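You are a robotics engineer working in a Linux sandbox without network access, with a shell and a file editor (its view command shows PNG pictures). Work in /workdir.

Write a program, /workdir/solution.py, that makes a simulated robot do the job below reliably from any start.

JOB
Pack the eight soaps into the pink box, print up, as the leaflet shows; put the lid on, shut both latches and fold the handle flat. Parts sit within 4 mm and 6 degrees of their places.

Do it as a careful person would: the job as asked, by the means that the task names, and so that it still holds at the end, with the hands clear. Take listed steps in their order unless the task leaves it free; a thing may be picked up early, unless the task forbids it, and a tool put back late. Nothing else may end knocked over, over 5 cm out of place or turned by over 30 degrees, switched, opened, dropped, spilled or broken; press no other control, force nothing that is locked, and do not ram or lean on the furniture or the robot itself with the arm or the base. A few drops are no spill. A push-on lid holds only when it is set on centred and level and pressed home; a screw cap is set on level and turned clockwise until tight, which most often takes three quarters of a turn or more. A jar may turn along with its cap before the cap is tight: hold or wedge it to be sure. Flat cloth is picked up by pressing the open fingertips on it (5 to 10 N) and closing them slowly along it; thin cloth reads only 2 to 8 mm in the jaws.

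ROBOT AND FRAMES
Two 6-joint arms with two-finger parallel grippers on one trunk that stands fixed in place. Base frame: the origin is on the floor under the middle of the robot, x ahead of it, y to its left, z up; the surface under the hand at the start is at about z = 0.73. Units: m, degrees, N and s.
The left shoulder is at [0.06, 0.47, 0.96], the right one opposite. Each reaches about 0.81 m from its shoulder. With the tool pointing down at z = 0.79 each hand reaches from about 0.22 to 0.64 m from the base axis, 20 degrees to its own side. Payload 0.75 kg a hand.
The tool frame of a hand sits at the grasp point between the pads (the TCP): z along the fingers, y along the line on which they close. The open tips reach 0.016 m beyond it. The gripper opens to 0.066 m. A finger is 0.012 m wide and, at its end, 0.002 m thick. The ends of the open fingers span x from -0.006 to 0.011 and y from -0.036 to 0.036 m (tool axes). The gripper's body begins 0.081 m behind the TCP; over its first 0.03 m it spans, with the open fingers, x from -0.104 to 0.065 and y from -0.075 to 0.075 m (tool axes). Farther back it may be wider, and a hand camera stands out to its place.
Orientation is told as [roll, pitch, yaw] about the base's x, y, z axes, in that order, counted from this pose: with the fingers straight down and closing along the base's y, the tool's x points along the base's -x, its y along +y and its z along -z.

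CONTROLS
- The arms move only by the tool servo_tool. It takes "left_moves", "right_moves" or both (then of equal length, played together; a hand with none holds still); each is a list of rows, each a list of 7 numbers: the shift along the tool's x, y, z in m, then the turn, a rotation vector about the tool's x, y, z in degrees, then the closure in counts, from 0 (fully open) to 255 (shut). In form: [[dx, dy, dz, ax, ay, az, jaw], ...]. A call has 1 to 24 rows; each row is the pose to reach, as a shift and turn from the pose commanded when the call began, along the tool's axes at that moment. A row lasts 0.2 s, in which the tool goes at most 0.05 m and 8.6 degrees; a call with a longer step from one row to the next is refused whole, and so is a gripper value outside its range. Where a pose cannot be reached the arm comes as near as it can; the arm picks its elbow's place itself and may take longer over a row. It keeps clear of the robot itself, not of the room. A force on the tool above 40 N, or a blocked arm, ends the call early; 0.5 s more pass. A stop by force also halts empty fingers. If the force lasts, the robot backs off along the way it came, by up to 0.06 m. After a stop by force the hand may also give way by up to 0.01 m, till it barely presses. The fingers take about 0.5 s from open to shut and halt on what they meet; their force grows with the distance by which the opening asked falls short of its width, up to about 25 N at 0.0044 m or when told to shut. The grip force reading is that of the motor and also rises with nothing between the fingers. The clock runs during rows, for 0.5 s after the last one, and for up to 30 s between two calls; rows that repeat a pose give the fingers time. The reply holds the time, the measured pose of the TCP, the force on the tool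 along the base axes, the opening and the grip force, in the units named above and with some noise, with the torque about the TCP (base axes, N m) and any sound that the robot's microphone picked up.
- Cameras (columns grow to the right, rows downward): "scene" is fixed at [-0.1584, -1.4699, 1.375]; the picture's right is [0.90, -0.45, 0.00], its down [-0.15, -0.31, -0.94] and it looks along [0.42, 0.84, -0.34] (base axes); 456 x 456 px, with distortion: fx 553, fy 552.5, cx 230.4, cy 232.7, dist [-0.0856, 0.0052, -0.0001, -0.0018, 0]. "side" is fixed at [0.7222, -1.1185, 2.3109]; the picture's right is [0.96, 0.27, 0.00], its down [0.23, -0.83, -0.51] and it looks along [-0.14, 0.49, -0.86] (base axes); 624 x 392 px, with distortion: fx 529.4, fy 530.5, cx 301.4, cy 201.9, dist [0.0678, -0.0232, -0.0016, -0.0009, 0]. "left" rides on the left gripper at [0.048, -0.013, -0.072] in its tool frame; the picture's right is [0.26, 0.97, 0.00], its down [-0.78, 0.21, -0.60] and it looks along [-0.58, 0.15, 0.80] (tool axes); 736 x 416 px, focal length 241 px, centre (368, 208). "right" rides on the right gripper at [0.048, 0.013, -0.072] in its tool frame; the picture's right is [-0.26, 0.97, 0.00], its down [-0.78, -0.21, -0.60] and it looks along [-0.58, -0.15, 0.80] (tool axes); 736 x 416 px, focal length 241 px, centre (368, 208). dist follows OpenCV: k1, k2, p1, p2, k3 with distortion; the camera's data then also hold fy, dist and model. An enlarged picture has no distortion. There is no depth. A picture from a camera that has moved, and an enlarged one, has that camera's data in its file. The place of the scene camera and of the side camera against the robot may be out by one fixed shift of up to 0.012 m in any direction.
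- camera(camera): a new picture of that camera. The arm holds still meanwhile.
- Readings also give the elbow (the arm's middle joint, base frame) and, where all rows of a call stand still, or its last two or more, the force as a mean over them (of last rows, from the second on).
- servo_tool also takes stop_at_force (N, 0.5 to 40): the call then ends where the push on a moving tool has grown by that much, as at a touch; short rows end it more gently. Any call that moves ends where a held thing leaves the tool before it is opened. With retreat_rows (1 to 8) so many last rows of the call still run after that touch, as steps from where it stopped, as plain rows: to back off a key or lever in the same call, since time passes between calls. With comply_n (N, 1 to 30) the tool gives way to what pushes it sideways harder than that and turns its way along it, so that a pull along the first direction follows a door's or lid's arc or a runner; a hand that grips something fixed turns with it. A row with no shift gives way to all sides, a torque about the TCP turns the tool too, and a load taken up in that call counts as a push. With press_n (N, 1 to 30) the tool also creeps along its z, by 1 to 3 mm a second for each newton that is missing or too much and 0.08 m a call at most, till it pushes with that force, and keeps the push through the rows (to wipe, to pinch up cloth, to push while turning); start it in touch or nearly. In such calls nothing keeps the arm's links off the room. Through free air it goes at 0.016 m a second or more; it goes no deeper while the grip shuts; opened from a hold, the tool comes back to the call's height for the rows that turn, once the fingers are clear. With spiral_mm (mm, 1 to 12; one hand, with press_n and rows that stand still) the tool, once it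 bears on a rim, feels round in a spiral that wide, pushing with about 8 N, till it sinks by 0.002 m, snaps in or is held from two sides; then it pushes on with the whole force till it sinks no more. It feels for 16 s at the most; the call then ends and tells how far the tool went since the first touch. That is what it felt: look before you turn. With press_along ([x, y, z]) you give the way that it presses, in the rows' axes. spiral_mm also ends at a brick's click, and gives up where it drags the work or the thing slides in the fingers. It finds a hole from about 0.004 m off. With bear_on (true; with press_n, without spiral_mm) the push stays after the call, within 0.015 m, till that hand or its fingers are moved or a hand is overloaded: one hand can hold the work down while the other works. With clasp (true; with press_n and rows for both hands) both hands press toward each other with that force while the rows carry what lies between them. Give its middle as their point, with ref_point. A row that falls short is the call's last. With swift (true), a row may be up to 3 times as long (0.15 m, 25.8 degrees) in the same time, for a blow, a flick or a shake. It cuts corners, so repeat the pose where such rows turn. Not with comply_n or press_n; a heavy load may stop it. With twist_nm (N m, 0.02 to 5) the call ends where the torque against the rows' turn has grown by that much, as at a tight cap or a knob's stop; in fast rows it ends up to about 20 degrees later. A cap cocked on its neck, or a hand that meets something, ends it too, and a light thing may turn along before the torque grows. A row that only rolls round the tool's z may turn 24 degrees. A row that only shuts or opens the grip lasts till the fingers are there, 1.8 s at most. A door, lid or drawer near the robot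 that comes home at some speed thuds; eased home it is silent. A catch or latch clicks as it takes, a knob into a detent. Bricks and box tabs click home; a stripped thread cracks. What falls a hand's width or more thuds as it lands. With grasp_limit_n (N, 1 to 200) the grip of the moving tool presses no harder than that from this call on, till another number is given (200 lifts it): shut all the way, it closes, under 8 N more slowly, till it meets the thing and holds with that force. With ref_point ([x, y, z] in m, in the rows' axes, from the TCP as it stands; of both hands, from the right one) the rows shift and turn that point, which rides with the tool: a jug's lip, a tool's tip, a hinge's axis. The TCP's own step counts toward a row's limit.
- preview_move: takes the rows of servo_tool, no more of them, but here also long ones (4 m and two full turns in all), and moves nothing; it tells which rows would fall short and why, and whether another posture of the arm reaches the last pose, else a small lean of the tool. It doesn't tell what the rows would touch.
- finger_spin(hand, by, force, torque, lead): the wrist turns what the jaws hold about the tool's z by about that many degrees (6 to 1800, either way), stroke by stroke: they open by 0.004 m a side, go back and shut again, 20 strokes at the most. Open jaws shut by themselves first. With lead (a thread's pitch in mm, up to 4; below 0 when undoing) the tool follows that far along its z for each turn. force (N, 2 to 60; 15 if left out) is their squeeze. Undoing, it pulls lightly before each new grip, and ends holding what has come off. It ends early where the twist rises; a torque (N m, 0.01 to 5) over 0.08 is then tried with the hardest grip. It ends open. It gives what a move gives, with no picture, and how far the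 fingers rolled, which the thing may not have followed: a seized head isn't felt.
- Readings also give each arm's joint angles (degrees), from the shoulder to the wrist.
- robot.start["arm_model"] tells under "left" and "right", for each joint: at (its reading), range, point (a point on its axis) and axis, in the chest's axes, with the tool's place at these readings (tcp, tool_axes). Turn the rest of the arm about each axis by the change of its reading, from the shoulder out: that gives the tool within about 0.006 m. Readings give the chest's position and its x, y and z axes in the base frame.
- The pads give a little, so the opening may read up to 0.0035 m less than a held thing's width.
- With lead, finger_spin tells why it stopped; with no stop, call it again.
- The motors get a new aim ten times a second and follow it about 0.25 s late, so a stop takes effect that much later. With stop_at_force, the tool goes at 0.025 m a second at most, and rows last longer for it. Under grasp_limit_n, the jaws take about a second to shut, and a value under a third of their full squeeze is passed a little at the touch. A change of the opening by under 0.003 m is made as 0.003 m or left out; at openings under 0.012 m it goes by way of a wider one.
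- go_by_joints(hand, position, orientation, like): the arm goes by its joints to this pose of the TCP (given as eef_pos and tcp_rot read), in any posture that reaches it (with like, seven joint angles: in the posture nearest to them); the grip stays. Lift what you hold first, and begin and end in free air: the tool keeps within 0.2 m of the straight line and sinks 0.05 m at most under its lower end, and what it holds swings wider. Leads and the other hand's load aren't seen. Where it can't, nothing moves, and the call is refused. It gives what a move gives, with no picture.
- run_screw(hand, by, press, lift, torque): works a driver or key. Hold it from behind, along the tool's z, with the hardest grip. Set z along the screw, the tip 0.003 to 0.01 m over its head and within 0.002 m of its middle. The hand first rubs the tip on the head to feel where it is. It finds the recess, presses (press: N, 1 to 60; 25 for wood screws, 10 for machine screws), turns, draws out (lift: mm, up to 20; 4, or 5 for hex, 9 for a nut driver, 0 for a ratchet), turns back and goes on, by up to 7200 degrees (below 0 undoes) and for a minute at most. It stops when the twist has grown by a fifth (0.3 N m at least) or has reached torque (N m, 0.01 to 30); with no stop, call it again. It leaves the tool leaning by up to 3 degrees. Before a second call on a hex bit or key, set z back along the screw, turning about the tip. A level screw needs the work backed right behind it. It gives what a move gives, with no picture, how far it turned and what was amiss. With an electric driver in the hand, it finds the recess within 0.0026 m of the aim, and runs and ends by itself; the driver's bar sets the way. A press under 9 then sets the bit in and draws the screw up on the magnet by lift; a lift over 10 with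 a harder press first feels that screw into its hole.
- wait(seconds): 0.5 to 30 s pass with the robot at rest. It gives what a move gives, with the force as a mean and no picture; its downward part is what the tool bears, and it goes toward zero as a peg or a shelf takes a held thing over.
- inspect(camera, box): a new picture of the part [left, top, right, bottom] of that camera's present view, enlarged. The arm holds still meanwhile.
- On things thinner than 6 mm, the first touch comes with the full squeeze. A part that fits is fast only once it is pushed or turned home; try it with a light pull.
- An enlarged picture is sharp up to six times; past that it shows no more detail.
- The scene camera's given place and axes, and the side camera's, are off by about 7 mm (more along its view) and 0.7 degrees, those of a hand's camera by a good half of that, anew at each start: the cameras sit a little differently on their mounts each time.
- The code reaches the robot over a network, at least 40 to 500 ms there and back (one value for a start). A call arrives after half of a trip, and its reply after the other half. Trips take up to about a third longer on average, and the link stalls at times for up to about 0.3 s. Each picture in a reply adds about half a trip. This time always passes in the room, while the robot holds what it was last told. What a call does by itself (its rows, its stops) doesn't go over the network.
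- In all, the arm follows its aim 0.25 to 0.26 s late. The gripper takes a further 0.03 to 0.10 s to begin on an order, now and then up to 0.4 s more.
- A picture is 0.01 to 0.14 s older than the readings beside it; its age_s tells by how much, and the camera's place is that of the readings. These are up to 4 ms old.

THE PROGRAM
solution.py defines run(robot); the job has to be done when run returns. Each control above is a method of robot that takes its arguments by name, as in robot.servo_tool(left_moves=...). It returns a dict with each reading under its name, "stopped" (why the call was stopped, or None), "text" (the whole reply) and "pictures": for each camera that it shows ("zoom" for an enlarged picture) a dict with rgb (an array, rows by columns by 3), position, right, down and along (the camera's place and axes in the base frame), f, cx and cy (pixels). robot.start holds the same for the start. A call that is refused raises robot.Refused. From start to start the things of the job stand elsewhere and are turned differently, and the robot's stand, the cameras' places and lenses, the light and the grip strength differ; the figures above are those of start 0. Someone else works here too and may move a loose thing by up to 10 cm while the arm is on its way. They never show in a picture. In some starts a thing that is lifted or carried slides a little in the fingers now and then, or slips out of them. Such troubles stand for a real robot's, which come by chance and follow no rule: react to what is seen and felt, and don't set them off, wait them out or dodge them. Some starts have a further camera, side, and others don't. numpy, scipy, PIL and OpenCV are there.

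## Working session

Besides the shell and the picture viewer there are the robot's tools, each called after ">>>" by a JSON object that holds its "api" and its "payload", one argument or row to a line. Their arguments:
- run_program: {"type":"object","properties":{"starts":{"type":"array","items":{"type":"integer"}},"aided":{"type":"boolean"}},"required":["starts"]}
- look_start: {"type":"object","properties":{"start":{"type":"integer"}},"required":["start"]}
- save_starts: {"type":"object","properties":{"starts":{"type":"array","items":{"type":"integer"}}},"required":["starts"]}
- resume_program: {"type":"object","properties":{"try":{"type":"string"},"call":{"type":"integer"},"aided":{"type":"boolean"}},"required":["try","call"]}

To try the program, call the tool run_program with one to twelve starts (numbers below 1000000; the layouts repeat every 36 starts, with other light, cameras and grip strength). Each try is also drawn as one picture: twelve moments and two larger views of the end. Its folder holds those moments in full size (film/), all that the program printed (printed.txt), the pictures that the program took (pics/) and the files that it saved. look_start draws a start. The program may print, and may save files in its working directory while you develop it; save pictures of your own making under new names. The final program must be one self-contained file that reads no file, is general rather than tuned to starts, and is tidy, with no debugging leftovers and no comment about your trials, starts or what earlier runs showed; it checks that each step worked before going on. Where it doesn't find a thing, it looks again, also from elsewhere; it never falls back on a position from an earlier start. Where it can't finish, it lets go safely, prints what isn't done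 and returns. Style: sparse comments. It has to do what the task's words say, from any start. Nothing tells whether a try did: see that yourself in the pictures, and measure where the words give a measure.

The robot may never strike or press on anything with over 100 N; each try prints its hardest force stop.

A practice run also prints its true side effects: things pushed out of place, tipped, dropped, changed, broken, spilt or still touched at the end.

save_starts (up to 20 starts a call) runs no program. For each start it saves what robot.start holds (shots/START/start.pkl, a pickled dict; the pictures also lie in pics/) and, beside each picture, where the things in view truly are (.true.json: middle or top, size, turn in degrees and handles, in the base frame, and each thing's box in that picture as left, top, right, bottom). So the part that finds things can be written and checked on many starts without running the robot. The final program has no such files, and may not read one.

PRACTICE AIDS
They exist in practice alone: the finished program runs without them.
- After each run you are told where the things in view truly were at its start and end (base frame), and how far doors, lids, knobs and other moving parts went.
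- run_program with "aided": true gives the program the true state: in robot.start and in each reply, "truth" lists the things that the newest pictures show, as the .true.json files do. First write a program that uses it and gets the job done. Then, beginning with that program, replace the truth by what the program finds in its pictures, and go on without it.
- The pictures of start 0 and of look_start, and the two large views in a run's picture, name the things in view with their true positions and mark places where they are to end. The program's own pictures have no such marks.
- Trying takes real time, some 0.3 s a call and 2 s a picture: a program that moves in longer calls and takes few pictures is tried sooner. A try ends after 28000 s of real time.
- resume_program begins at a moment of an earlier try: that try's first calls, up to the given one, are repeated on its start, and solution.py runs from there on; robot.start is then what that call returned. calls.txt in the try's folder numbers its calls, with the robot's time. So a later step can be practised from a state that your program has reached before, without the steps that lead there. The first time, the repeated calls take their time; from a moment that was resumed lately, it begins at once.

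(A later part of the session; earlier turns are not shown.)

```bash
cd /workdir && ls dev dev/src && wc -l dev/src/*.py && cat dev/src/j_close.py
```

```text
dev:
an5.py
base0.py
build.py
dbg.py
e1.py
e2.py
e3.py
e4.py
e5.py
e50.py
e51.py
e52.py
e53.py
e54.py
e55.py
e56.py
e6.py
ed1.py
ed2.py
ed3.py
ends.pkl
ends.py
ends2.pkl
ends3.pkl
finger.pkl
fitbox.py
fitbox2.py
fitfinger.py
fitkin.py
fitleaf.py
fitlid.py
handles.pkl
kinerr.pkl
ld.py
lg.py
lidpics.pkl
lidviews.pkl
lt.py
mkprint.py
mont.py
off.py
pc.py
print_cream.jpg
print_cream.png
print_green.jpg
print_green.png
print_red.jpg
print_red.png
probe_rows.pkl
pv.py
r1.py
r10.py
r2.py
r3.py
r4.py
r5.py
r6.py
r7.py
r8.py
r9.py
reach.py
replay.py
sol.py
sol_040.py
src
src_022
src_024
src_026
src_028
src_029
src_037
src_040
src_bak1
sub.py
t17.py
t18.py
t19.py
t20.py
t21.py
t22.py
t23.py
t24.py
t25.py
t26.py
t27.py
t28.py
t29.py
t30.py
t31.py
t32.py
t33.py
t34.py
t35.py
t36.py
t37.py
t38.py
t39.py
t40.py
t41.py
t42.py
t43.py
t44.py
t45.py
t46.py
t50.py
t51.py
t52.py
t53.py
t54.py
t55.py
t56.py
t57.py
t58.py
t59.py
t60.py
t61.py
t62.py
t63.py
t64.py
t65.py
t66.py
t67.py
t68.py
t69.py
t70.py
t71.py
t72.py
t73.py
t74.py
t75.py
t76.py
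t77.py
t78.py
t79.py
t80.py
t81.py
t82.py
t83.py
t84.py
t85.py
t86.py
t87.py
t88.py
t89.py
t90.py
t91.py
t_box.py
t_latch.py
t_latch2.py
t_lid.py
t_plan.py
t_reach.py
t_regrip.py

dev/src:
a_core.py
b_vision.py
c_world.py
d_room.py
e_arm.py
f_plan.py
g_look.py
h_handle.py
i_pack.py
j_close.py
k_run.py
   204 dev/src/a_core.py
   423 dev/src/b_vision.py
    98 dev/src/c_world.py
    73 dev/src/d_room.py
   214 dev/src/e_arm.py
   229 dev/src/f_plan.py
   316 dev/src/g_look.py
   261 dev/src/h_handle.py
   180 dev/src/i_pack.py
   301 dev/src/j_close.py
    44 dev/src/k_run.py
  2343 total
# ---------------------------------------------------------------- lid, latches and handle

LATCH_HINGE = shift(0.158, 0, -0.013)
HANDLE_HINGE = up(0.018)
HANDLE = np.array([[side * x, 0, r] for side in (1, -1) for x, r in (
    (0.005, 0.0345), (0.015, 0.0345), (0.025, 0.0345), (0.035, 0.0338), (0.043, 0.031), (0.05, 0.026),
    (0.054, 0.019), (0.053, 0.012))])

# The lower fingertip's ways round a latch's hinge, in mm outward and up. Its pad first drags the hanging
# flap out by its end, then gets under it, lifts it and tips it toward the lid.
BEFORE_FLAP, UNDER_FLAP = (14, -33), (-3, -33)
DRAG_OUT = [(-3, -24), (7, -22), (16, -17), (22, -25), BEFORE_FLAP]
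LIFT = [(0, -23), (9, -17), (16, -8), (19, 4), (16, 13), (11, 18), (6, 18), (1, 18), (-4, 18)]


def latch_tools(hinge, end, lean, swing, path):
    """Poses of a hand that points at the box's end, one finger over the other, its camera toward the robot."""
    x, z = np.transpose(path) / 1000
    turned = turn('z', swing) @ turn('y', lean) @ DOWN @ turn('z', end)
    tip = TIP @ shift(0, -np.sign(turned[2, 1]) * OPEN / 2)
    return hinge @ shift(x + 0.0045 * abs(np.sin(swing * DEG)), 0.02 * np.sin(swing * DEG), z) @ turned @ inv(tip)


def handle_angle(view, lid):
    """How far the handle leans from upright toward the lid's y: it is bluer and darker than the lid beside it."""
    angles = np.arange(-94.0, 95)
    bar = view.project(apply(lid @ HANDLE_HINGE @ turn('x', -angles), HANDLE))
    along = np.concatenate([np.gradient(half, axis=1) for half in np.split(bar, 2, 1)], 1)
    across = unit(along)[..., ::-1] * [1, -1] * view.f / norm(lid[:3, 3])
    inner = np.mean([sample(view.rgb, bar + k * across) for k in (-0.0015, 0, 0.0015)], 0)
    outer = np.mean([sample(view.rgb, bar + k * across) for k in (-0.007, 0.007)], 0)
    contrast = blueness(inner) - blueness(outer) + 0.008 * ramp(brighter(outer, inner), 0, 0.3)
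    score = (np.clip(contrast, -0.01, 0.04) * (sample(view.free, bar) > 0.99)).mean(1)
    print('handle score', score.max().round(4))  # DEBUG
    return angles[score.argmax()] if score.max() > 0.0058 else None


def flap_hangs(view, lid):
    """Whether the pink bar behind the latch toward the lid's x shows; None if the fingers hide the place."""
    bar = view.project(apply(lid @ LATCH_HINGE, grid([-0.004, 0, 0.0026], np.linspace(-0.02, 0.02, 9), [0.009])))
    shown = sample(view.free, bar) > 0.99
    return bool(np.median(redness(sample(view.rgb, bar))[shown]) > 0.05) if shown.sum() > 2 else None


def lid_rise(lid):
    """How far the highest edge of a lid stands above its place on the box."""
    return apply(lid, outline_points(LID_OUT, 0)[0])[:, 2].max() - TABLE - LID_SEAT


class Closing(Packing):
    def __init__(self, robot):
        super().__init__(robot)
        self.seated = self.latched = self.folded = False
        self.open_ends, self.off_centre = [-90, 90], []

    def lid_frame(self, end=90):
        """The lid's pose with x toward the robot's left (90) or right (-90)."""
        lid = up(LID_SEAT) @ self.pose(self.box)
        return lid @ turn('z', 180 * (lid[1, 0] * end < 0))

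    def seat_for(self, arm, grip, like):
        """The lid's place in the box's frame, the way round that is in reach and turns the tool like this pose."""
        def merit(seat):
            T = HOVER @ self.pose(self.box) @ seat @ grip
            return min(joint_margin(arm.joints_for(T)), 5) + T[:3, 1] @ like[:3, 1]

        return max((flat(0, 0, flip, LID_SEAT) for flip in (0, 180)), key=merit)

    def try_seat(self, arm, seat):
        """Lowers the lid; gives its pose."""
        def over(height):
            return up(height) @ self.pose(self.box) @ seat @ inv(arm.grasp)

        arm.line(over(0.022), learn=True)
        arm.settle(over(0.015), arm.grasp)
        self.check_held(arm)
        arm.settle(over(0.013), arm.grasp)
        self.lower(arm, over(-0.001), arm.grasp, 0.004)
        self.check_held(arm)
        lid = inv(self.pose(self.box)) @ arm.tool @ arm.grasp  # DEBUG
        print('lid', (lid[:3, 3] * 1000).round(1), tilt_of(lid).round(1), arm.force, true_lid(arm))  # DEBUG
        return arm.tool @ arm.grasp

    def put_lid(self):
        self.off_centre = [soap.name for index, soap in self.filled.items() if self.misfit(index) > 1]
        self.station_box()
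        arm, grip = self.take('right'), LID_HOLDS[0].grip
        self.look_in_box(arm)
        # The lid will hide the box, so the arm first sees it from the posture that sets the lid on.
        above = up(0.03) @ self.pose(self.box) @ self.seat_for(arm, grip, arm.tool) @ grip
        self.glance(arm, self.box, above)
        self.fetch('lid', LID_HOLDS)
        seat = self.seat_for(arm, inv(arm.grasp), above)
        arm.travel(HOVER @ self.pose(self.box) @ seat @ inv(arm.grasp), self.layout())
        self.check_held(arm)
        for _ in range(6):
            lid = self.try_seat(arm, seat)
            if not 0.0095 < lid_rise(lid) < 0.025:
                break
            # The side that stays high has landed on the rim.
            seat = seat @ shift(*0.002 * unit(lid[2, :2]))
            arm.line(up(0.02) @ arm.tool, step=0.012)
            self.check_held(arm)
        if lid_rise(lid) > 0.0095:
            raise Setback('the lid does not go down')
        self.lid.packed = True
        self.release(arm, TABLE + LID_SEAT)
        arm.line(up(0.06) @ arm.tool, step=0.015)

    def write_off(self, arm):
        thing = arm.held
        super().write_off(arm)
        if thing is self.lid and self.over_box(self.pose(thing)[:3, 3]):
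            thing.packed = True

    def lift_off(self, arm, lid):
        self.estimate.put(self.lid, lid)
        self.lid.lean = inv(self.pose(self.lid)) @ lid
        grips = (lid @ up(-0.004) @ hold.grip for hold in LID_HOLDS[:2])
        T = max(grips, key=lambda T: joint_margin(arm.joints_for(T)))
        arm.travel(HOVER @ T, self.layout())
        self.grasp(arm, self.lid, T, 0.04)

    def press_home(self, arm, lid):
        """Presses on the raised end of a lid that one latch holds, and draws it away from that latch."""
        lid = lid @ turn('z', 180 * (lid[2, 0] < 0))
        T, arm.opening = pose(apply(lid, [[0.1, 0, 0.02]])[0]) @ grip_pose(0, 0, 0), 0.02
        arm.travel(HOVER @ T, self.layout())
        arm.line(up(0.01) @ T, learn=True)
        for along in (0, 0.005, 0.01):
            arm.press(up(-0.006) @ pose(along * lid[:3, 0]) @ T, 10)
        arm.line(HOVER @ arm.tool)
        self.open_ends = [-90, 90]

    def see_lid(self, arm):
        """The pose of the lid on the box, from the view that shows its outline best."""
        best, arm.opening = (0, None), OPEN
        for distance, aside in ((0.27, 0), (0.3, 30), (0.3, -30), (0.34, 0)):
            arm.travel(self.box_view(arm, distance, aside), self.layout())
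            view = arm.picture()
            view.hide_fingers(arm.mount, arm.gap)
            for rise in (0, 0.012):
                sighting = follow_outline(view, inv(self.camera(view)) @ up(rise) @ self.lid_frame(), lid_edges)
                if sighting and sighting.match > best[0] and sighting.seen > 0.55:
                    best = sighting.match, self.camera(view) @ sighting.T
            if best[0] > 0.94:
                break
        if not best[0]:
            self.lid.packed, self.lid.known, self.lid.z = self.latched, False, TABLE
            raise Setback('the lid is not seen on the box')
        print('lid rise', round(lid_rise(best[1]) * 1000, 1), tilt_of(best[1]).round(1), best[0], distance)  # DEBUG
        return best[1]

    def check_lid(self):
        """Looks whether the lid lies flat on the box."""
        arm = self.take('right')
        lid = self.see_lid(arm)
        if lid_rise(lid) > 0.007:
            (self.press_home if self.latched else self.lift_off)(arm, lid)
            raise Setback('the lid lay askew')
        self.seated = True
        self.look_in_box(arm, 0.25)

    def see_closed(self, view, end=90):
        """The lid's frame as this picture's camera sees it."""
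        if self.box not in view.sightings:
            self.box.known = False
            raise Setback('the box is not where it was')
        return view.sightings[self.box].T @ inv(self.pose(self.box)) @ self.lid_frame(end)

    def look_close(self, arm):
        """The arm's errors are little known where it points level, so each picture may shift it."""
        self.estimate.doubt_arm(arm.hand, spread(0.003, 0.4))
        a = inv(self.pose(self.box)) @ arm.tool @ TIP  # DEBUG
        view = self.observe(arm)
        print('surprise', round(self.estimate.surprise), ((inv(self.pose(self.box)) @ arm.tool @ TIP - a)[:3, 3] * 1000).round(1))  # DEBUG
        return view

    def sight_end(self, arm, places):
        """Looks at the box's end from one place after the other till it shows."""
        for place in places:
            arm.travel(place, self.layout())
            if self.box in self.look_close(arm).sightings:
                return
        self.box.known = False
        raise Setback('the box is not where it was')

    def line_up(self, end):
        """Brings an arm before a latch; gives the arm, its poses along a path and a place to look from."""
        self.search([self.box])
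        others = self.layout(self.box, self.lid)
        for swing, lean, hand in itertools.product((0, 10, -10, 20, -20, 30, -30, 42, -42), (88, 80), HANDS):
            def tools(*path):
                return latch_tools(self.lid_frame(end) @ LATCH_HINGE, end, lean, swing, path)

            def place(height):
                return up(height) @ tools(UNDER_FLAP)[0] @ shift(0.03, 0, -0.075)

            way = np.concatenate([[place(0.11), place(0)], tools(UNDER_FLAP, *LIFT)])
            q, room = self.arms[hand].joints_for(way), gaps(others, apply(way, gripper_points(OPEN))).min()
            if joint_margin(q).min() > 3 and q[:, 2].min() > 20 and room > 0.015:
                arm = self.take(hand)
                arm.opening = OPEN
                self.sight_end(arm, map(place, (0.11, 0.14, 0.08)))
                self.sight_end(arm, map(place, (0, -0.01)))
                print('stroke', hand, swing, lean, q[2])  # DEBUG
                return arm, tools, place(0.11)
        raise Setback('a latch is out of reach')

    def stroke_latch(self, end):
        """Gives whether the latch clicked, and whether its flap still hangs."""
        arm, tools, place = self.line_up(end)
        def say(tag, p):  # DEBUG
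            print(tag, p, (self.lid_frame(end)[:3, :3].T @ arm.miss(tools(p)[0]) * 1000).round(1), arm.force, (arm.command - arm.q).round(1))  # DEBUG
        for point in ((24, -44), (20, -24), BEFORE_FLAP):
            arm.line(*tools(point), learn=True)
        self.look_close(arm)
        arm.clicked = False
        for way in (DRAG_OUT, LIFT):
            for point in (BEFORE_FLAP, UNDER_FLAP):
                arm.settle(tools(point)[0], across=0.002, upright=0.002, tries=3)
                say('at', point)  # DEBUG
            for point in way:
                T = tools(point)[0]
                arm.line(T, step=0.008)
                if not arm.clicked:
                    arm.settle(T, across=0.003, upright=0.003, tries=2)
                say('at', point)  # DEBUG
                if arm.clicked or norm(arm.miss(T)) > 0.009:
                    break
        arm.line(shift(*0.025 * self.lid_frame(end)[:3, 0]) @ arm.tool, place)
        self.estimate.loosen(self.box, (0.003, 0.003, 1))
        view = self.look_close(arm)
        hangs = flap_hangs(view, self.see_closed(view, end)) if self.box in view.sightings else None
        print('latch', arm.clicked, hangs, angles(arm))  # DEBUG
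        return arm.clicked, not arm.clicked if hangs is None else hangs

    def shut_latch(self):
        """A latch clicks as it takes; one that stays up through three silent strokes was shut already."""
        for _ in range(3):
            clicked, hangs = self.stroke_latch(self.open_ends[0])
            if hangs:
                self.seated = False
                raise Setback('a latch has not shut')
            if clicked:
                break
        self.open_ends, self.latched = self.open_ends[1:], True

    def see_handle(self):
        self.search([self.box])
        arm = self.take('right')
        arm.opening = 0.03
        for distance, aside in ((0.28, 40), (0.24, 28), (0.3, 55)):
            lid = self.lid_frame()
            yaws = yaw_of(lid) - np.array([aside, 50])
            view = self.look_at(arm, lid[:3, 3] + [0, 0, 0.02], distance, yaws, (36, 28), (0, -0.45, 1))
            angle = handle_angle(view, self.see_closed(view))
            print('handle', angle, angles(arm))  # DEBUG
            if angle is not None:
                return arm, angle
        raise Setback('the handle is not seen')

    def push_handle(self, arm, side, path):
        """Leads both fingertips along a path: mm toward one side of the handle's hinge and over it."""
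        hinge, path = self.lid_frame() @ HANDLE_HINGE, np.array(path) / 1000
        for tilt in (0, 8, 16, 24):
            tools = hinge @ shift(0, side * path[:, 0], path[:, 1]) @ turn('z', -90) @ grip_pose(tilt, 0, 0)
            if arm.joints_for(tools)[:, 2].min() > 17:
                break
        arm.travel(up(0.03) @ tools[0], self.layout())
        arm.line(tools[0], learn=True)
        arm.settle(tools[0], across=0.001, upright=0.002)
        arm.line(*tools[1:], step=0.008)
        print('pushed', (arm.miss(tools[-1]) * 1000).round(1), arm.force)  # DEBUG
        arm.line(up(0.03) @ shift(*(tools[-2] - tools[-1])[:3, 3] / 2) @ tools[-1])

    def fold_handle(self):
        """The handle folds to one side only; a light nudge tells which."""
        arm, angle = self.see_handle()
        side = 1 if angle > -3 else -1
        for depth in (0, 2, 4, 6, 8):
            if abs(angle) < 13:
                self.push_handle(arm, side, [(-21, 28), (depth, 28)])
                before, angle = angle, self.see_handle()[1]
                side *= 1 if side * (angle - before) > 4 else -1
        for depth in (0, 0, -4, -8):
            if abs(angle) < 13:
                break
            if abs(angle) < 50:
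                self.push_handle(arm, np.sign(angle), [(-21, 28), (0, 27), (12, 21), (22, 12)])
                angle = self.see_handle()[1]
                continue
            reach, height = 34.5 * np.sin(abs(angle) * DEG), 34.5 * np.cos(angle * DEG)
            self.push_handle(arm, np.sign(angle), [(reach, height + 12), (33, height / 2), (34, depth)])
            angle = self.see_handle()[1]
            self.folded = abs(angle) >= 84
            if self.folded:
                return
        raise Setback('the handle does not fold flat')
```

```bash
cd /workdir && cat dev/r9.py && cat dev/src/k_run.py && cat dev/build.py
```

```text
RNG = np.random.default_rng()
MODE = RNG.choice(['bias', 'askew'])
STATE = {'n': 0}
_seat_for = Closing.seat_for
def seat_for(self, arm, grip, like):
    seat = _seat_for(self, arm, grip, like)
    if arm.held and not STATE['n']:
        STATE['n'] = 1
        a = RNG.uniform(0, 2 * np.pi); d = RNG.uniform(0.004, 0.008) if MODE == 'bias' else RNG.uniform(0.006, 0.014)
        print('Setback: FORCED', MODE, (d * 1000 * np.array([np.cos(a), np.sin(a)])).round(1))
        return seat @ shift(d * np.cos(a), d * np.sin(a))
    return seat
Closing.seat_for = seat_for
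_try = Closing.try_seat
def try_seat(self, arm, seat):
    lid = _try(self, arm, seat)
    if MODE == 'askew' and STATE['n'] == 1:
        STATE['n'] = 2
        tip = RNG.uniform(-0.022, 0.022)
        arm.line(pose(tip * lid[:3, 1] - [0, 0, abs(tip) / 3]) @ arm.tool, step=0.008)
        print('Setback: FORCED tip', round(tip * 1000))
        return up(-0.012) @ lid
    return lid
Closing.try_seat = try_seat
_steps = Job.steps
Job.steps = lambda self: _steps(self)[:2] + _steps(self)[3:5]
@guarded
def run(robot):
    Job(robot).work()
# ---------------------------------------------------------------- the job

class Job(Closing):
    def steps(self):
        """Each step's name, whether it is still to do, and the action that works on it."""
        return (('freeing the hands', any(arm.held for arm in self.arms.values()), self.recover),
                ('finding the things', not self.surveyed, self.survey),
                ('packing the soaps', not self.lid.packed and bool(self.unfinished_slots()), self.pack_next),
                ('putting the lid on', not self.lid.packed, self.put_lid),
                ('seating the lid', not self.seated, self.check_lid),
                ('shutting the latches', bool(self.open_ends), self.shut_latch),
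                ('folding the handle', not self.folded, self.fold_handle))

    def attempt(self, action):
        try:
            action()
            return True
        except (Setback, self.robot.Refused, ValueError, cv2.error) as setback:
            print('Setback:', setback)
            return False

    def work(self):
        setbacks = {}
        while max(setbacks.values(), default=0) < 10:
            name, action = next(((name, action) for name, to_do, action in self.steps() if to_do), (None, None))
            if not action:
                break
            if self.attempt(action):
                setbacks[name], self.attempted = 0, []
                checkpoint(self)  # DEBUG
            else:
                setbacks[name] = setbacks.get(name, 0) + 1
                self.attempt(self.recover)
        for arm in self.arms.values():
            if arm.held:
                self.attempt(lambda: self.let_go(arm))
            self.attempt(lambda: arm.travel(PARKED[arm.hand], self.layout()))
        left = [name for name, to_do, _ in self.steps() if to_do]
        left += ['centring a ' + name for name in self.off_centre]
        print('Not done: ' + ', '.join(left) if left else 'The box is packed and shut.')


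def run(robot):
    Job(robot).work()
import sys,os,textwrap,base64
os.chdir('/workdir')
def prints():
    s='# Grey pictures of the printed faces, 1 mm a pixel (JPEG).\nPRINT_PICTURES = {\n'
    for k in('red','green','cream'):
        t=base64.b64encode(open(f'dev/print_{k}.jpg','rb').read()).decode()
        s+=f"    '{k}': (\n"+''.join(f"        '{t[i:i+108]}'\n" for i in range(0,len(t),108))+'    ),\n'
    return s+'}\n\n'
def source(*extra, plain=False):
    fs=sorted(os.listdir('dev/src')); fs=[f for f in fs if f.endswith('.py')]
    s=open('dev/src/'+fs[0]).read()+prints()+''.join(open('dev/src/'+f).read() for f in fs[1:])
    if plain: s=''.join(l for l in s.splitlines(True) if not l.rstrip().endswith('# DEBUG'))
    return s.rstrip()+'\n'+''.join('\n\n'+open(e).read() for e in extra)
if __name__=='__main__':
    open('solution.py','w').write(source(*sys.argv[1:], plain=len(sys.argv)<2)); open('dev/sol.py','w').write(source())
```

```bash
cd /workdir && ls runs | tail -14 && for s in 438 450 457 464; do echo == $s; grep -n -E "Setback|^lid|lid rise|Not done|packed" runs/041_start$s/log.txt | head -30; done
```

```text
040_start427
040_start430
041_start432
041_start436
041_start438
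041_start440
041_start444
041_start450
041_start452
041_start453
041_start456
041_start457
041_start463
041_start464
== 438
15:Setback: FORCED askew [10.5  7.2]
19:lid [ 10.8   6.7 151.8] 4.4 [ 5.9  1.5 17. ] [([0.507, -0.228, 0.889], 88.0, 4), ([0.502, -0.217, 0.805], 89.0, 0)]
20:Setback: FORCED tip 14
24:lid [ 10.3  -0.  147.7] 2.6 [ 3.9 -0.8  6.6] [([0.501, -0.227, 0.885], 89.0, 2), ([0.5, -0.217, 0.805], 89.0, 0)]
28:lid [ 10.1   1.1 151.9] 5.0 [ 2.3  0.1 14. ] [([0.502, -0.225, 0.889], 89.0, 4), ([0.494, -0.219, 0.805], 89.0, 0)]
29:Setback: the lid does not go down
41:Setback: the fingers missed the lid
48:Setback: the fingers missed the lid
55:Setback: the fingers missed the lid
62:Setback: the fingers missed the lid
69:Setback: the fingers missed the lid
76:Setback: the fingers missed the lid
83:Setback: the fingers missed the lid
90:Setback: the fingers missed the lid
97:Setback: the fingers missed the lid
98:Not done: putting the lid on, seating the lid
== 450
28:Setback: FORCED askew [-4.2  6.7]
32:lid [ -2.   11.8 146.8] 7.0 [-1.9 -0.1 16.2] [([0.452, -0.235, 0.885], -82.0, 7), ([0.528, -0.235, 0.805], 98.0, 0)]
33:Setback: FORCED tip -15
37:lid [ -2.2  14.8 147. ] 6.9 [-0.2 -0.1 16.4] [([0.456, -0.234, 0.886], -82.0, 7), ([0.528, -0.234, 0.805], 98.0, 0)]
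41:lid [ -0.1  17.5 147.1] 6.9 [ 2.3  0.7 17.9] [([0.459, -0.236, 0.886], -82.0, 7), ([0.528, -0.234, 0.805], 98.0, 0)]
45:lid [ -0.2  17.8 147.6] 6.8 [-1.5 -1.6 12.8] [([0.46, -0.235, 0.886], -82.0, 7), ([0.528, -0.234, 0.805], 98.0, 0)]
49:lid [  2.2  22.1 147.9] 6.7 [ 3.4 -0.6 17.9] [([0.465, -0.237, 0.886], -82.0, 7), ([0.528, -0.234, 0.805], 98.0, 0)]
54:lid [ -0.2  17.8 147.6] 0.8 [ 3.3  0.4 18.1] [([0.467, -0.236, 0.886], -82.0, 6), ([0.528, -0.234, 0.805], 98.0, 0)]
57:Setback: the lid does not go down
76:lid [  1.6   0.9 141.4] 0.2 [ 2.8  2.  12.4] [([0.53, -0.236, 0.88], -82.0, 0), ([0.529, -0.234, 0.805], 98.0, 0)]
78:lid rise 1.9 0.3 1.0 0.27
81:The box is packed and shut.
== 457
21:Setback: FORCED bias [-5.2 -0.9]
25:lid [ -6.4  -1.3 147.2] 2.1 [ 4.4  1.7 16.3] [([0.436, -0.264, 0.885], 98.0, 2), ([0.433, -0.259, 0.805], -82.0, 0)]
29:lid [ -3.8   0.5 147.8] 2.7 [ 4.   2.9 13.5] [([0.435, -0.262, 0.886], 98.0, 3), ([0.431, -0.26, 0.805], -82.0, 0)]
33:lid [ -2.5   0.7 147.1] 2.8 [ 6.6  1.5 13.9] [([0.435, -0.261, 0.885], 98.0, 4), ([0.43, -0.261, 0.805], -82.0, 0)]
37:lid [ -5.4   2.3 141.2] 0.7 [2.9 2.  6.5] [([0.433, -0.264, 0.88], 98.0, 0), ([0.431, -0.262, 0.805], -82.0, 0)]
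39:lid rise 2.9 0.4 1.0 0.27
42:The box is packed and shut.
== 464
21:Setback: FORCED askew [-10.9   6. ]
25:lid [-10.3   7.1 151.5] 4.4 [ 5.2  0.4 15.2] [([0.442, -0.293, 0.89], 96.0, 4), ([0.45, -0.281, 0.805], 96.0, 0)]
26:Setback: FORCED tip 22
30:lid [ -8.1  23.3 143.8] 2.9 [ 2.6 -0.1  5.4] [([0.43, -0.292, 0.889], 95.0, 5), ([0.45, -0.281, 0.805], 96.0, 0)]
34:lid [ -7.2   2.8 151.7] 1.5 [ 0.5  1.4 22.1] [([0.448, -0.289, 0.89], 96.0, 1), ([0.45, -0.281, 0.805], 96.0, 0)]
38:lid [ -4.5  -0.3 146.8] 2.3 [ 0.  -0.4 17.3] [([0.451, -0.286, 0.885], 96.0, 2), ([0.45, -0.281, 0.805], 96.0, 0)]
42:lid [ -2.1   0.3 147.1] 2.1 [ 1.7  0.9 16.6] [([0.45, -0.284, 0.885], 96.0, 2), ([0.449, -0.281, 0.805], 96.0, 0)]
46:lid [ -2.9   2.1 141.6] 0.4 [1.6 0.4 6.7] [([0.448, -0.285, 0.88], 96.0, 0), ([0.447, -0.283, 0.805], 96.0, 0)]
48:lid rise 3.5 0.5 1.0 0.27
51:The box is packed and shut.
```

```bash
cd /workdir && cat dev/src/h_handle.py
```

```text
# ---------------------------------------------------------------- moving things about

def grip_width(thing):
    return SOAP[thing.kind][1] if thing.kind in SOAP else 0.0065


class Handling(Scene):
    def __init__(self, robot):
        super().__init__(robot)
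        self.attempted, self.failures = [], []

    def near_box(self, points):
        return gaps({self.box: self.pose(self.box)}, points)[0] < 0.1

    def box_stayed(self, before):
        self.search([self.box])
        if norm((self.pose(self.box) - before)[:2, 3]) > 0.015:
            raise Setback('the box has been moved')

    def stray_pink(self, view):
        """Whether a wide pink patch shows where the box should not be."""
        view.hide(apply(inv(self.camera(view)) @ self.pose(self.box), BODY['box']), 20)
        return cv2.erode(colour_map(view, 'box') * view.free, np.ones((25, 25))).max() > 0.5

    def mind_box(self, arm, T):
        """Before the hand goes down beside the box, it stops above the rim and checks that the way is still free."""
        before, points = self.pose(self.box), apply(T, arm.points())
        if not self.near_box(points):
            return
        q = arm.raised(arm.joints_for(T), TABLE + BOX_HEIGHT + 0.03 - points[:, 2].min())
        # The right hand works with its back to the box.
        in_doubt = arm.hand == 'right' and not self.box_in_sight
        for _ in range(2):
            if in_doubt:
                self.look_round(self.box, before[:2, 3], 1)
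            self.box_stayed(before)
            self.take(arm.hand).travel(self.estimate.tool(arm.hand, q, arm.load), self.layout())
            view = self.observe(arm)
            in_doubt = not self.box_in_sight and (self.stray_pink(view) or not self.box.known)
            print('station', self.box_in_sight, in_doubt)  # DEBUG
            if not in_doubt:
                break
        self.box_stayed(before)
        self.take(arm.hand)

    def check_stayed(self, thing, before):
        change = to_twist(inv(before) @ self.pose(thing))
        if norm(change[:2]) > 0.02 or abs(change[5]) > 12 * DEG:
            raise Setback(f'the {thing.name} lies elsewhere')
        return norm(change[:2])

    def approach(self, thing, hold, height=0.045):
        """Hovers over a thing until a fresh picture finds it right under the hand."""
        arm = self.take(hold.hand)
        arm.opening, planned = hold.opening, self.pose(thing)
        if thing is not self.box:
            self.mind_box(arm, planned @ hold.grip)
        self.check_stayed(thing, planned)
        self.attempted = [planned @ hold.grip]
        for _ in range(3):
            planned = self.pose(thing)
            self.glance(arm, thing, up(height) @ planned @ hold.grip)
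            if self.check_stayed(thing, planned) < 0.008:
                break
        T = self.pose(thing) @ hold.grip
        if arm.room(T, self.layout(thing)) < 0:
            raise Setback(f'something is in the way at the {thing.name}')
        return arm, T

    def lower(self, arm, T, point=TIP, slack=0.002):
        """Goes down to T; False if something holds the tool up."""
        arm.line(T, step=0.012)
        for _ in range(3):
            high = arm.miss(T, point)[2]
            if -0.006 < high < slack or high > 0.007 or arm.pressed:
                break
            arm.line(up(-0.001) @ T)
        return arm.miss(T, point)[2] < slack + 0.002

    def grasp(self, arm, thing, T, lift):
        """Goes down round a thing, shuts the fingers on it and lifts it."""
        top = apply(self.pose(thing), BODY[thing.kind])[:, 2].max()
        above = up(top + 0.007 - apply(T, gripper_points(arm.opening))[:, 2].min()) @ T
        arm.line(above, learn=True)
        arm.settle(above)
        if not self.lower(arm, T):
            raise Setback(f'a finger landed on the {thing.name}')
        opening, slant = arm.opening, abs((inv(self.pose(thing)) @ T)[2, 1])
        arm.fingers(0)
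        print('gap', arm.gap, slant.round(2))  # DEBUG
        if not -0.005 < arm.gap - grip_width(thing) < 0.003 + 0.018 * slant:
            arm.fingers(opening)
            raise Setback(f'the fingers missed the {thing.name}')
        arm.held, arm.grasp, thing.packed = thing, inv(arm.tool) @ self.pose(thing), False
        arm.line(up(lift) @ arm.tool, step=0.012)
        self.check_held(arm)

    def pick(self, thing, hold):
        arm, T = self.approach(thing, hold)
        self.grasp(arm, thing, T, 0.04)
        return arm

    def check_held(self, arm):
        """Looks at what the hand holds, and at what else is in view."""
        view = self.observe(arm)
        if view.grasp is None:
            arm.fingers(0)
            if not -0.005 < arm.gap - grip_width(arm.held) < 0.003:
                raise Setback(f'the {arm.held.name} has slipped')
            view = self.observe(arm)
        return view

    def release(self, arm, z):
        thing, T = arm.held, arm.tool @ arm.grasp
        arm.fingers(OPEN if thing.kind in SOAP else 0.04)
        arm.held = None
        middle = apply(T, [[0, 0, (TABLE - thing.table_z) / 2]])[0]
        self.estimate.put(thing, flat(*middle[:2], yaw_of(T)), z, (0.004, 0.004, 3))

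    def set_down(self, arm, goal):
        self.mind_box(arm, goal @ inv(arm.grasp))
        arm.travel(up(0.035) @ goal @ inv(arm.grasp), self.layout())
        self.observe(arm)
        if arm.room(goal @ inv(arm.grasp), self.layout()) < -0.006:
            raise Setback(f'the place for the {arm.held.name} is taken')
        self.lower(arm, up(-0.0005) @ goal @ inv(arm.grasp), arm.grasp)
        self.release(arm, arm.held.table_z)
        arm.line(HOVER @ arm.tool, step=0.015)

    def put_aside(self, arm):
        """Sets what the hand holds down on the nearest free place."""
        thing, layout, here = arm.held, self.layout(), arm.tool @ arm.grasp
        planner = Planner(self.estimate, layout, self.front)
        goals = planner.places(thing, np.arange(0.27, 0.62, 0.03), np.arange(-0.75, 0.35, 0.03),
                               yaw_of(here) + np.arange(-90, 91, 45))
        cost, blocked = planner.holding(Hold('carry', arm.hand, inv(arm.grasp), 0), goals[:, None], layout)
        room = gaps(layout, apply(goals, SPACE[thing.kind])).min(1)
        cost += norm(goals[:, :2, 3] - here[:2, 3]) + 2 * ramp(-room, -0.04, -0.01)
        cost += 10 * (blocked.any(1) | (room < 0.01))
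        if cost.min() > 10:
            raise Setback(f'no free place for the {thing.name}')
        self.set_down(arm, goals[cost.argmin()])

    def carry(self, move):
        self.set_down(self.pick(move.thing, move.hold), move.goal)

    def slide(self, move):
        """Pinches the box's rim and slides the box along the table."""
        hold = move.hold
        arm, T = self.approach(self.box, hold)
        arm.line(up(0.02) @ T, learn=True)
        arm.settle(up(0.02) @ T, across=0.0015)
        self.lower(arm, T)
        arm.fingers(0)
        before = self.pose(self.box)
        grip = inv(before) @ arm.tool
        try:
            if not 0.006 < arm.gap < 0.02:
                raise Setback('the fingers missed the rim')
            arm.line(*between(before, move.goal, np.linspace(0.25, 1, 4)) @ grip, step=0.015)
        finally:
            self.estimate.put(self.box, arm.tool @ inv(grip), doubt=(0.01, 0.01, 5))
            self.box_moved(before)
            arm.fingers(hold.opening)
        arm.line(HOVER @ arm.tool)
        self.look_in_box(arm)

    def drag(self, move):
        """Presses the fingertips on a soap, behind its middle so that it doesn't tip, and draws it along the table."""
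        thing, hold = move.thing, move.hold
        arm, T = self.approach(thing, hold, 0.035)
        start, way = self.pose(thing), (move.goal - self.pose(thing))[:3, 3] * [1, 1, 0]
        behind = pose(-0.005 * (unit(way) @ start[:3, 1]) * start[:3, 1])
        T, force = behind @ T, 9 + tilt_of(T @ DOWN) / 8
        arm.line(up(0.012) @ T, learn=True)
        arm.settle(up(0.012) @ T, across=0.002, tries=3)
        arm.press(T, force / 2)
        arm.press(up(arm.miss(T)[2]) @ T, force)
        steps, height = int(norm(way) / 0.04) + 1, arm.miss(T)[2]
        print('pressing', (arm.miss(T) * 1000).round(1), arm.force, arm.q.round(), (arm.command - arm.q).round(1))  # DEBUG
        for part, grip in zip(np.arange(1, steps + 1) / steps, hold.grips(steps + 1)[1:]):
            arm.press(up(height) @ pose(part * way + 0.004 * unit(way)) @ behind @ start @ grip, force)
            print('dragging', (arm.miss(T) * 1000).round(1), arm.force)  # DEBUG
            if arm.miss(T)[2] < height - 0.008:
                break
            height = arm.miss(T)[2]
            self.estimate.put(thing, pose(arm.miss(T)) @ start, doubt=(0.02, 0.02, 15))
        arm.line(HOVER @ up(height - arm.miss(T)[2]) @ arm.tool)
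        self.glance(arm, thing, arm.tool)
        if (self.pose(thing) - start)[:3, 3] @ unit(way) < 0.3 * norm(way):
            raise Setback(f'the {thing.name} does not follow the fingers')

    def make(self, move):
        print('move', move.thing.kind, move.hold.how, move.hold.hand, self.pose(move.thing)[:2, 3].round(3), move.goal[:2, 3].round(3), yaw_of(move.goal).round())  # DEBUG
        {'carry': self.carry, 'slide': self.slide, 'drag': self.drag}[move.hold.how](move)

    def planners(self):
        """A cautious planner, and a bold one for when that finds no way."""
        self.search([thing for thing in self.loose() if not thing.known])
        return [Planner(self.estimate, self.layout(), self.front, self.failures, bold) for bold in (False, True)]

    def fetch(self, kind, holds):
        """Gets a thing of this kind into the right hand, making room and handing it over as needed."""
        for _ in range(10):
            things = [thing for thing in self.loose() if thing.kind == kind]
            planner, bold = self.planners()
            move = planner.toward_pick(things, holds, [self.box]) or bold.toward_pick(things, holds, [self.box])
            if not move:
                break
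            if move.goal is None:
                return self.pick(move.thing, move.hold)
            self.make(move)
        raise Setback(f'no {NAMES[kind]} comes within reach')

    def box_view(self, arm, distance, aside):
        box = self.pose(self.box)
        middle, yaw = box[:3, 3] + [0, 0, BOX_HEIGHT], wrap(yaw_of(box) - 90, 180) + 15 + aside
        return self.viewpoint(arm, middle, distance, [yaw], (-10, 0, 10, 20), (-0.08, -0.27, 1))

    def look_in_box(self, arm, distance=0.22, aside=0):
        box = self.pose(self.box)
        view = self.glance(arm, self.box, self.box_view(arm, distance, aside))
        if arm.held and norm((self.pose(self.box) - box)[:2, 3]) > 0.015:
            raise Setback('the box has been moved')
        return view

    def back_off(self, arm):
        """Draws the hand straight up from between things."""
        points = apply(arm.tool, arm.points())
        rise = TABLE + (BOX_HEIGHT + 0.025 if self.near_box(points) else 0.07) - points[:, 2].min()
        if rise > 0.005:
            arm.go([arm.raised(arm.q, part * rise) for part in (0.33, 0.67, 1)], learn=False)

    def let_go(self, arm):
        """As a last resort, lowers what the hand holds onto whatever lies beneath."""
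        while (high := apply(arm.tool, arm.points())[:, 2].min() - TABLE) > 0.004 and not arm.pressed:
            if not self.lower(arm, up(-min(high, 0.015)) @ arm.tool):
                break
        self.release(arm, arm.held.table_z)
        self.back_off(arm)

    def write_off(self, arm):
        """What the hand held has fallen and has to be found again."""
        thing, arm.held = arm.held, None
        self.estimate.put(thing, arm.tool @ arm.grasp, thing.table_z)
        thing.known = False

    def recover(self):
        """Frees both hands after a setback; the hold that was last tried is avoided from now on."""
        self.failures, self.attempted = self.failures + self.attempted, []
        for arm in self.arms.values():
            if arm.held:
                arm.fingers(0)
                if arm.gap < max(grip_width(arm.held) - 0.008, 0.0015):
                    self.write_off(arm)
            self.back_off(arm)
            if arm.held:
                self.observe(arm)
                self.put_aside(arm)
```

```bash
cd /workdir && for r in 028 029 035 037 038 040; do echo == $r; cat runs/${r}_start*/printed.txt 2>/dev/null | grep -E "Setback" | sed -E 's/(red|green|cream)/X/' | sort | uniq -c | sort -rn; done; ls runs/040_start427
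```

```text
== 028
== 029
== 035
== 037
== 038
      7 Setback: the right arm was stopped
      7 Setback: the left arm was stopped
      6 Setback: the fingers have no room at the X soap
      5 Setback: the X soap lies elsewhere
      4 Setback: a latch has not shut
      2 Setback: a finger landed on the X soap
      1 Setback: the lid lies elsewhere
      1 Setback: the lid lay askew
      1 Setback: the lid does not go down
      1 Setback: the X soap is not where it was
== 040
calls.txt
film
film.png
go.pkl
log.pkl
log.txt
pics
printed.txt
s119.pkl
s137.pkl
s191.pkl
s246.pkl
s28.pkl
s293.pkl
s339.pkl
s386.pkl
s462.pkl
s510.pkl
s582.pkl
solution.py
```

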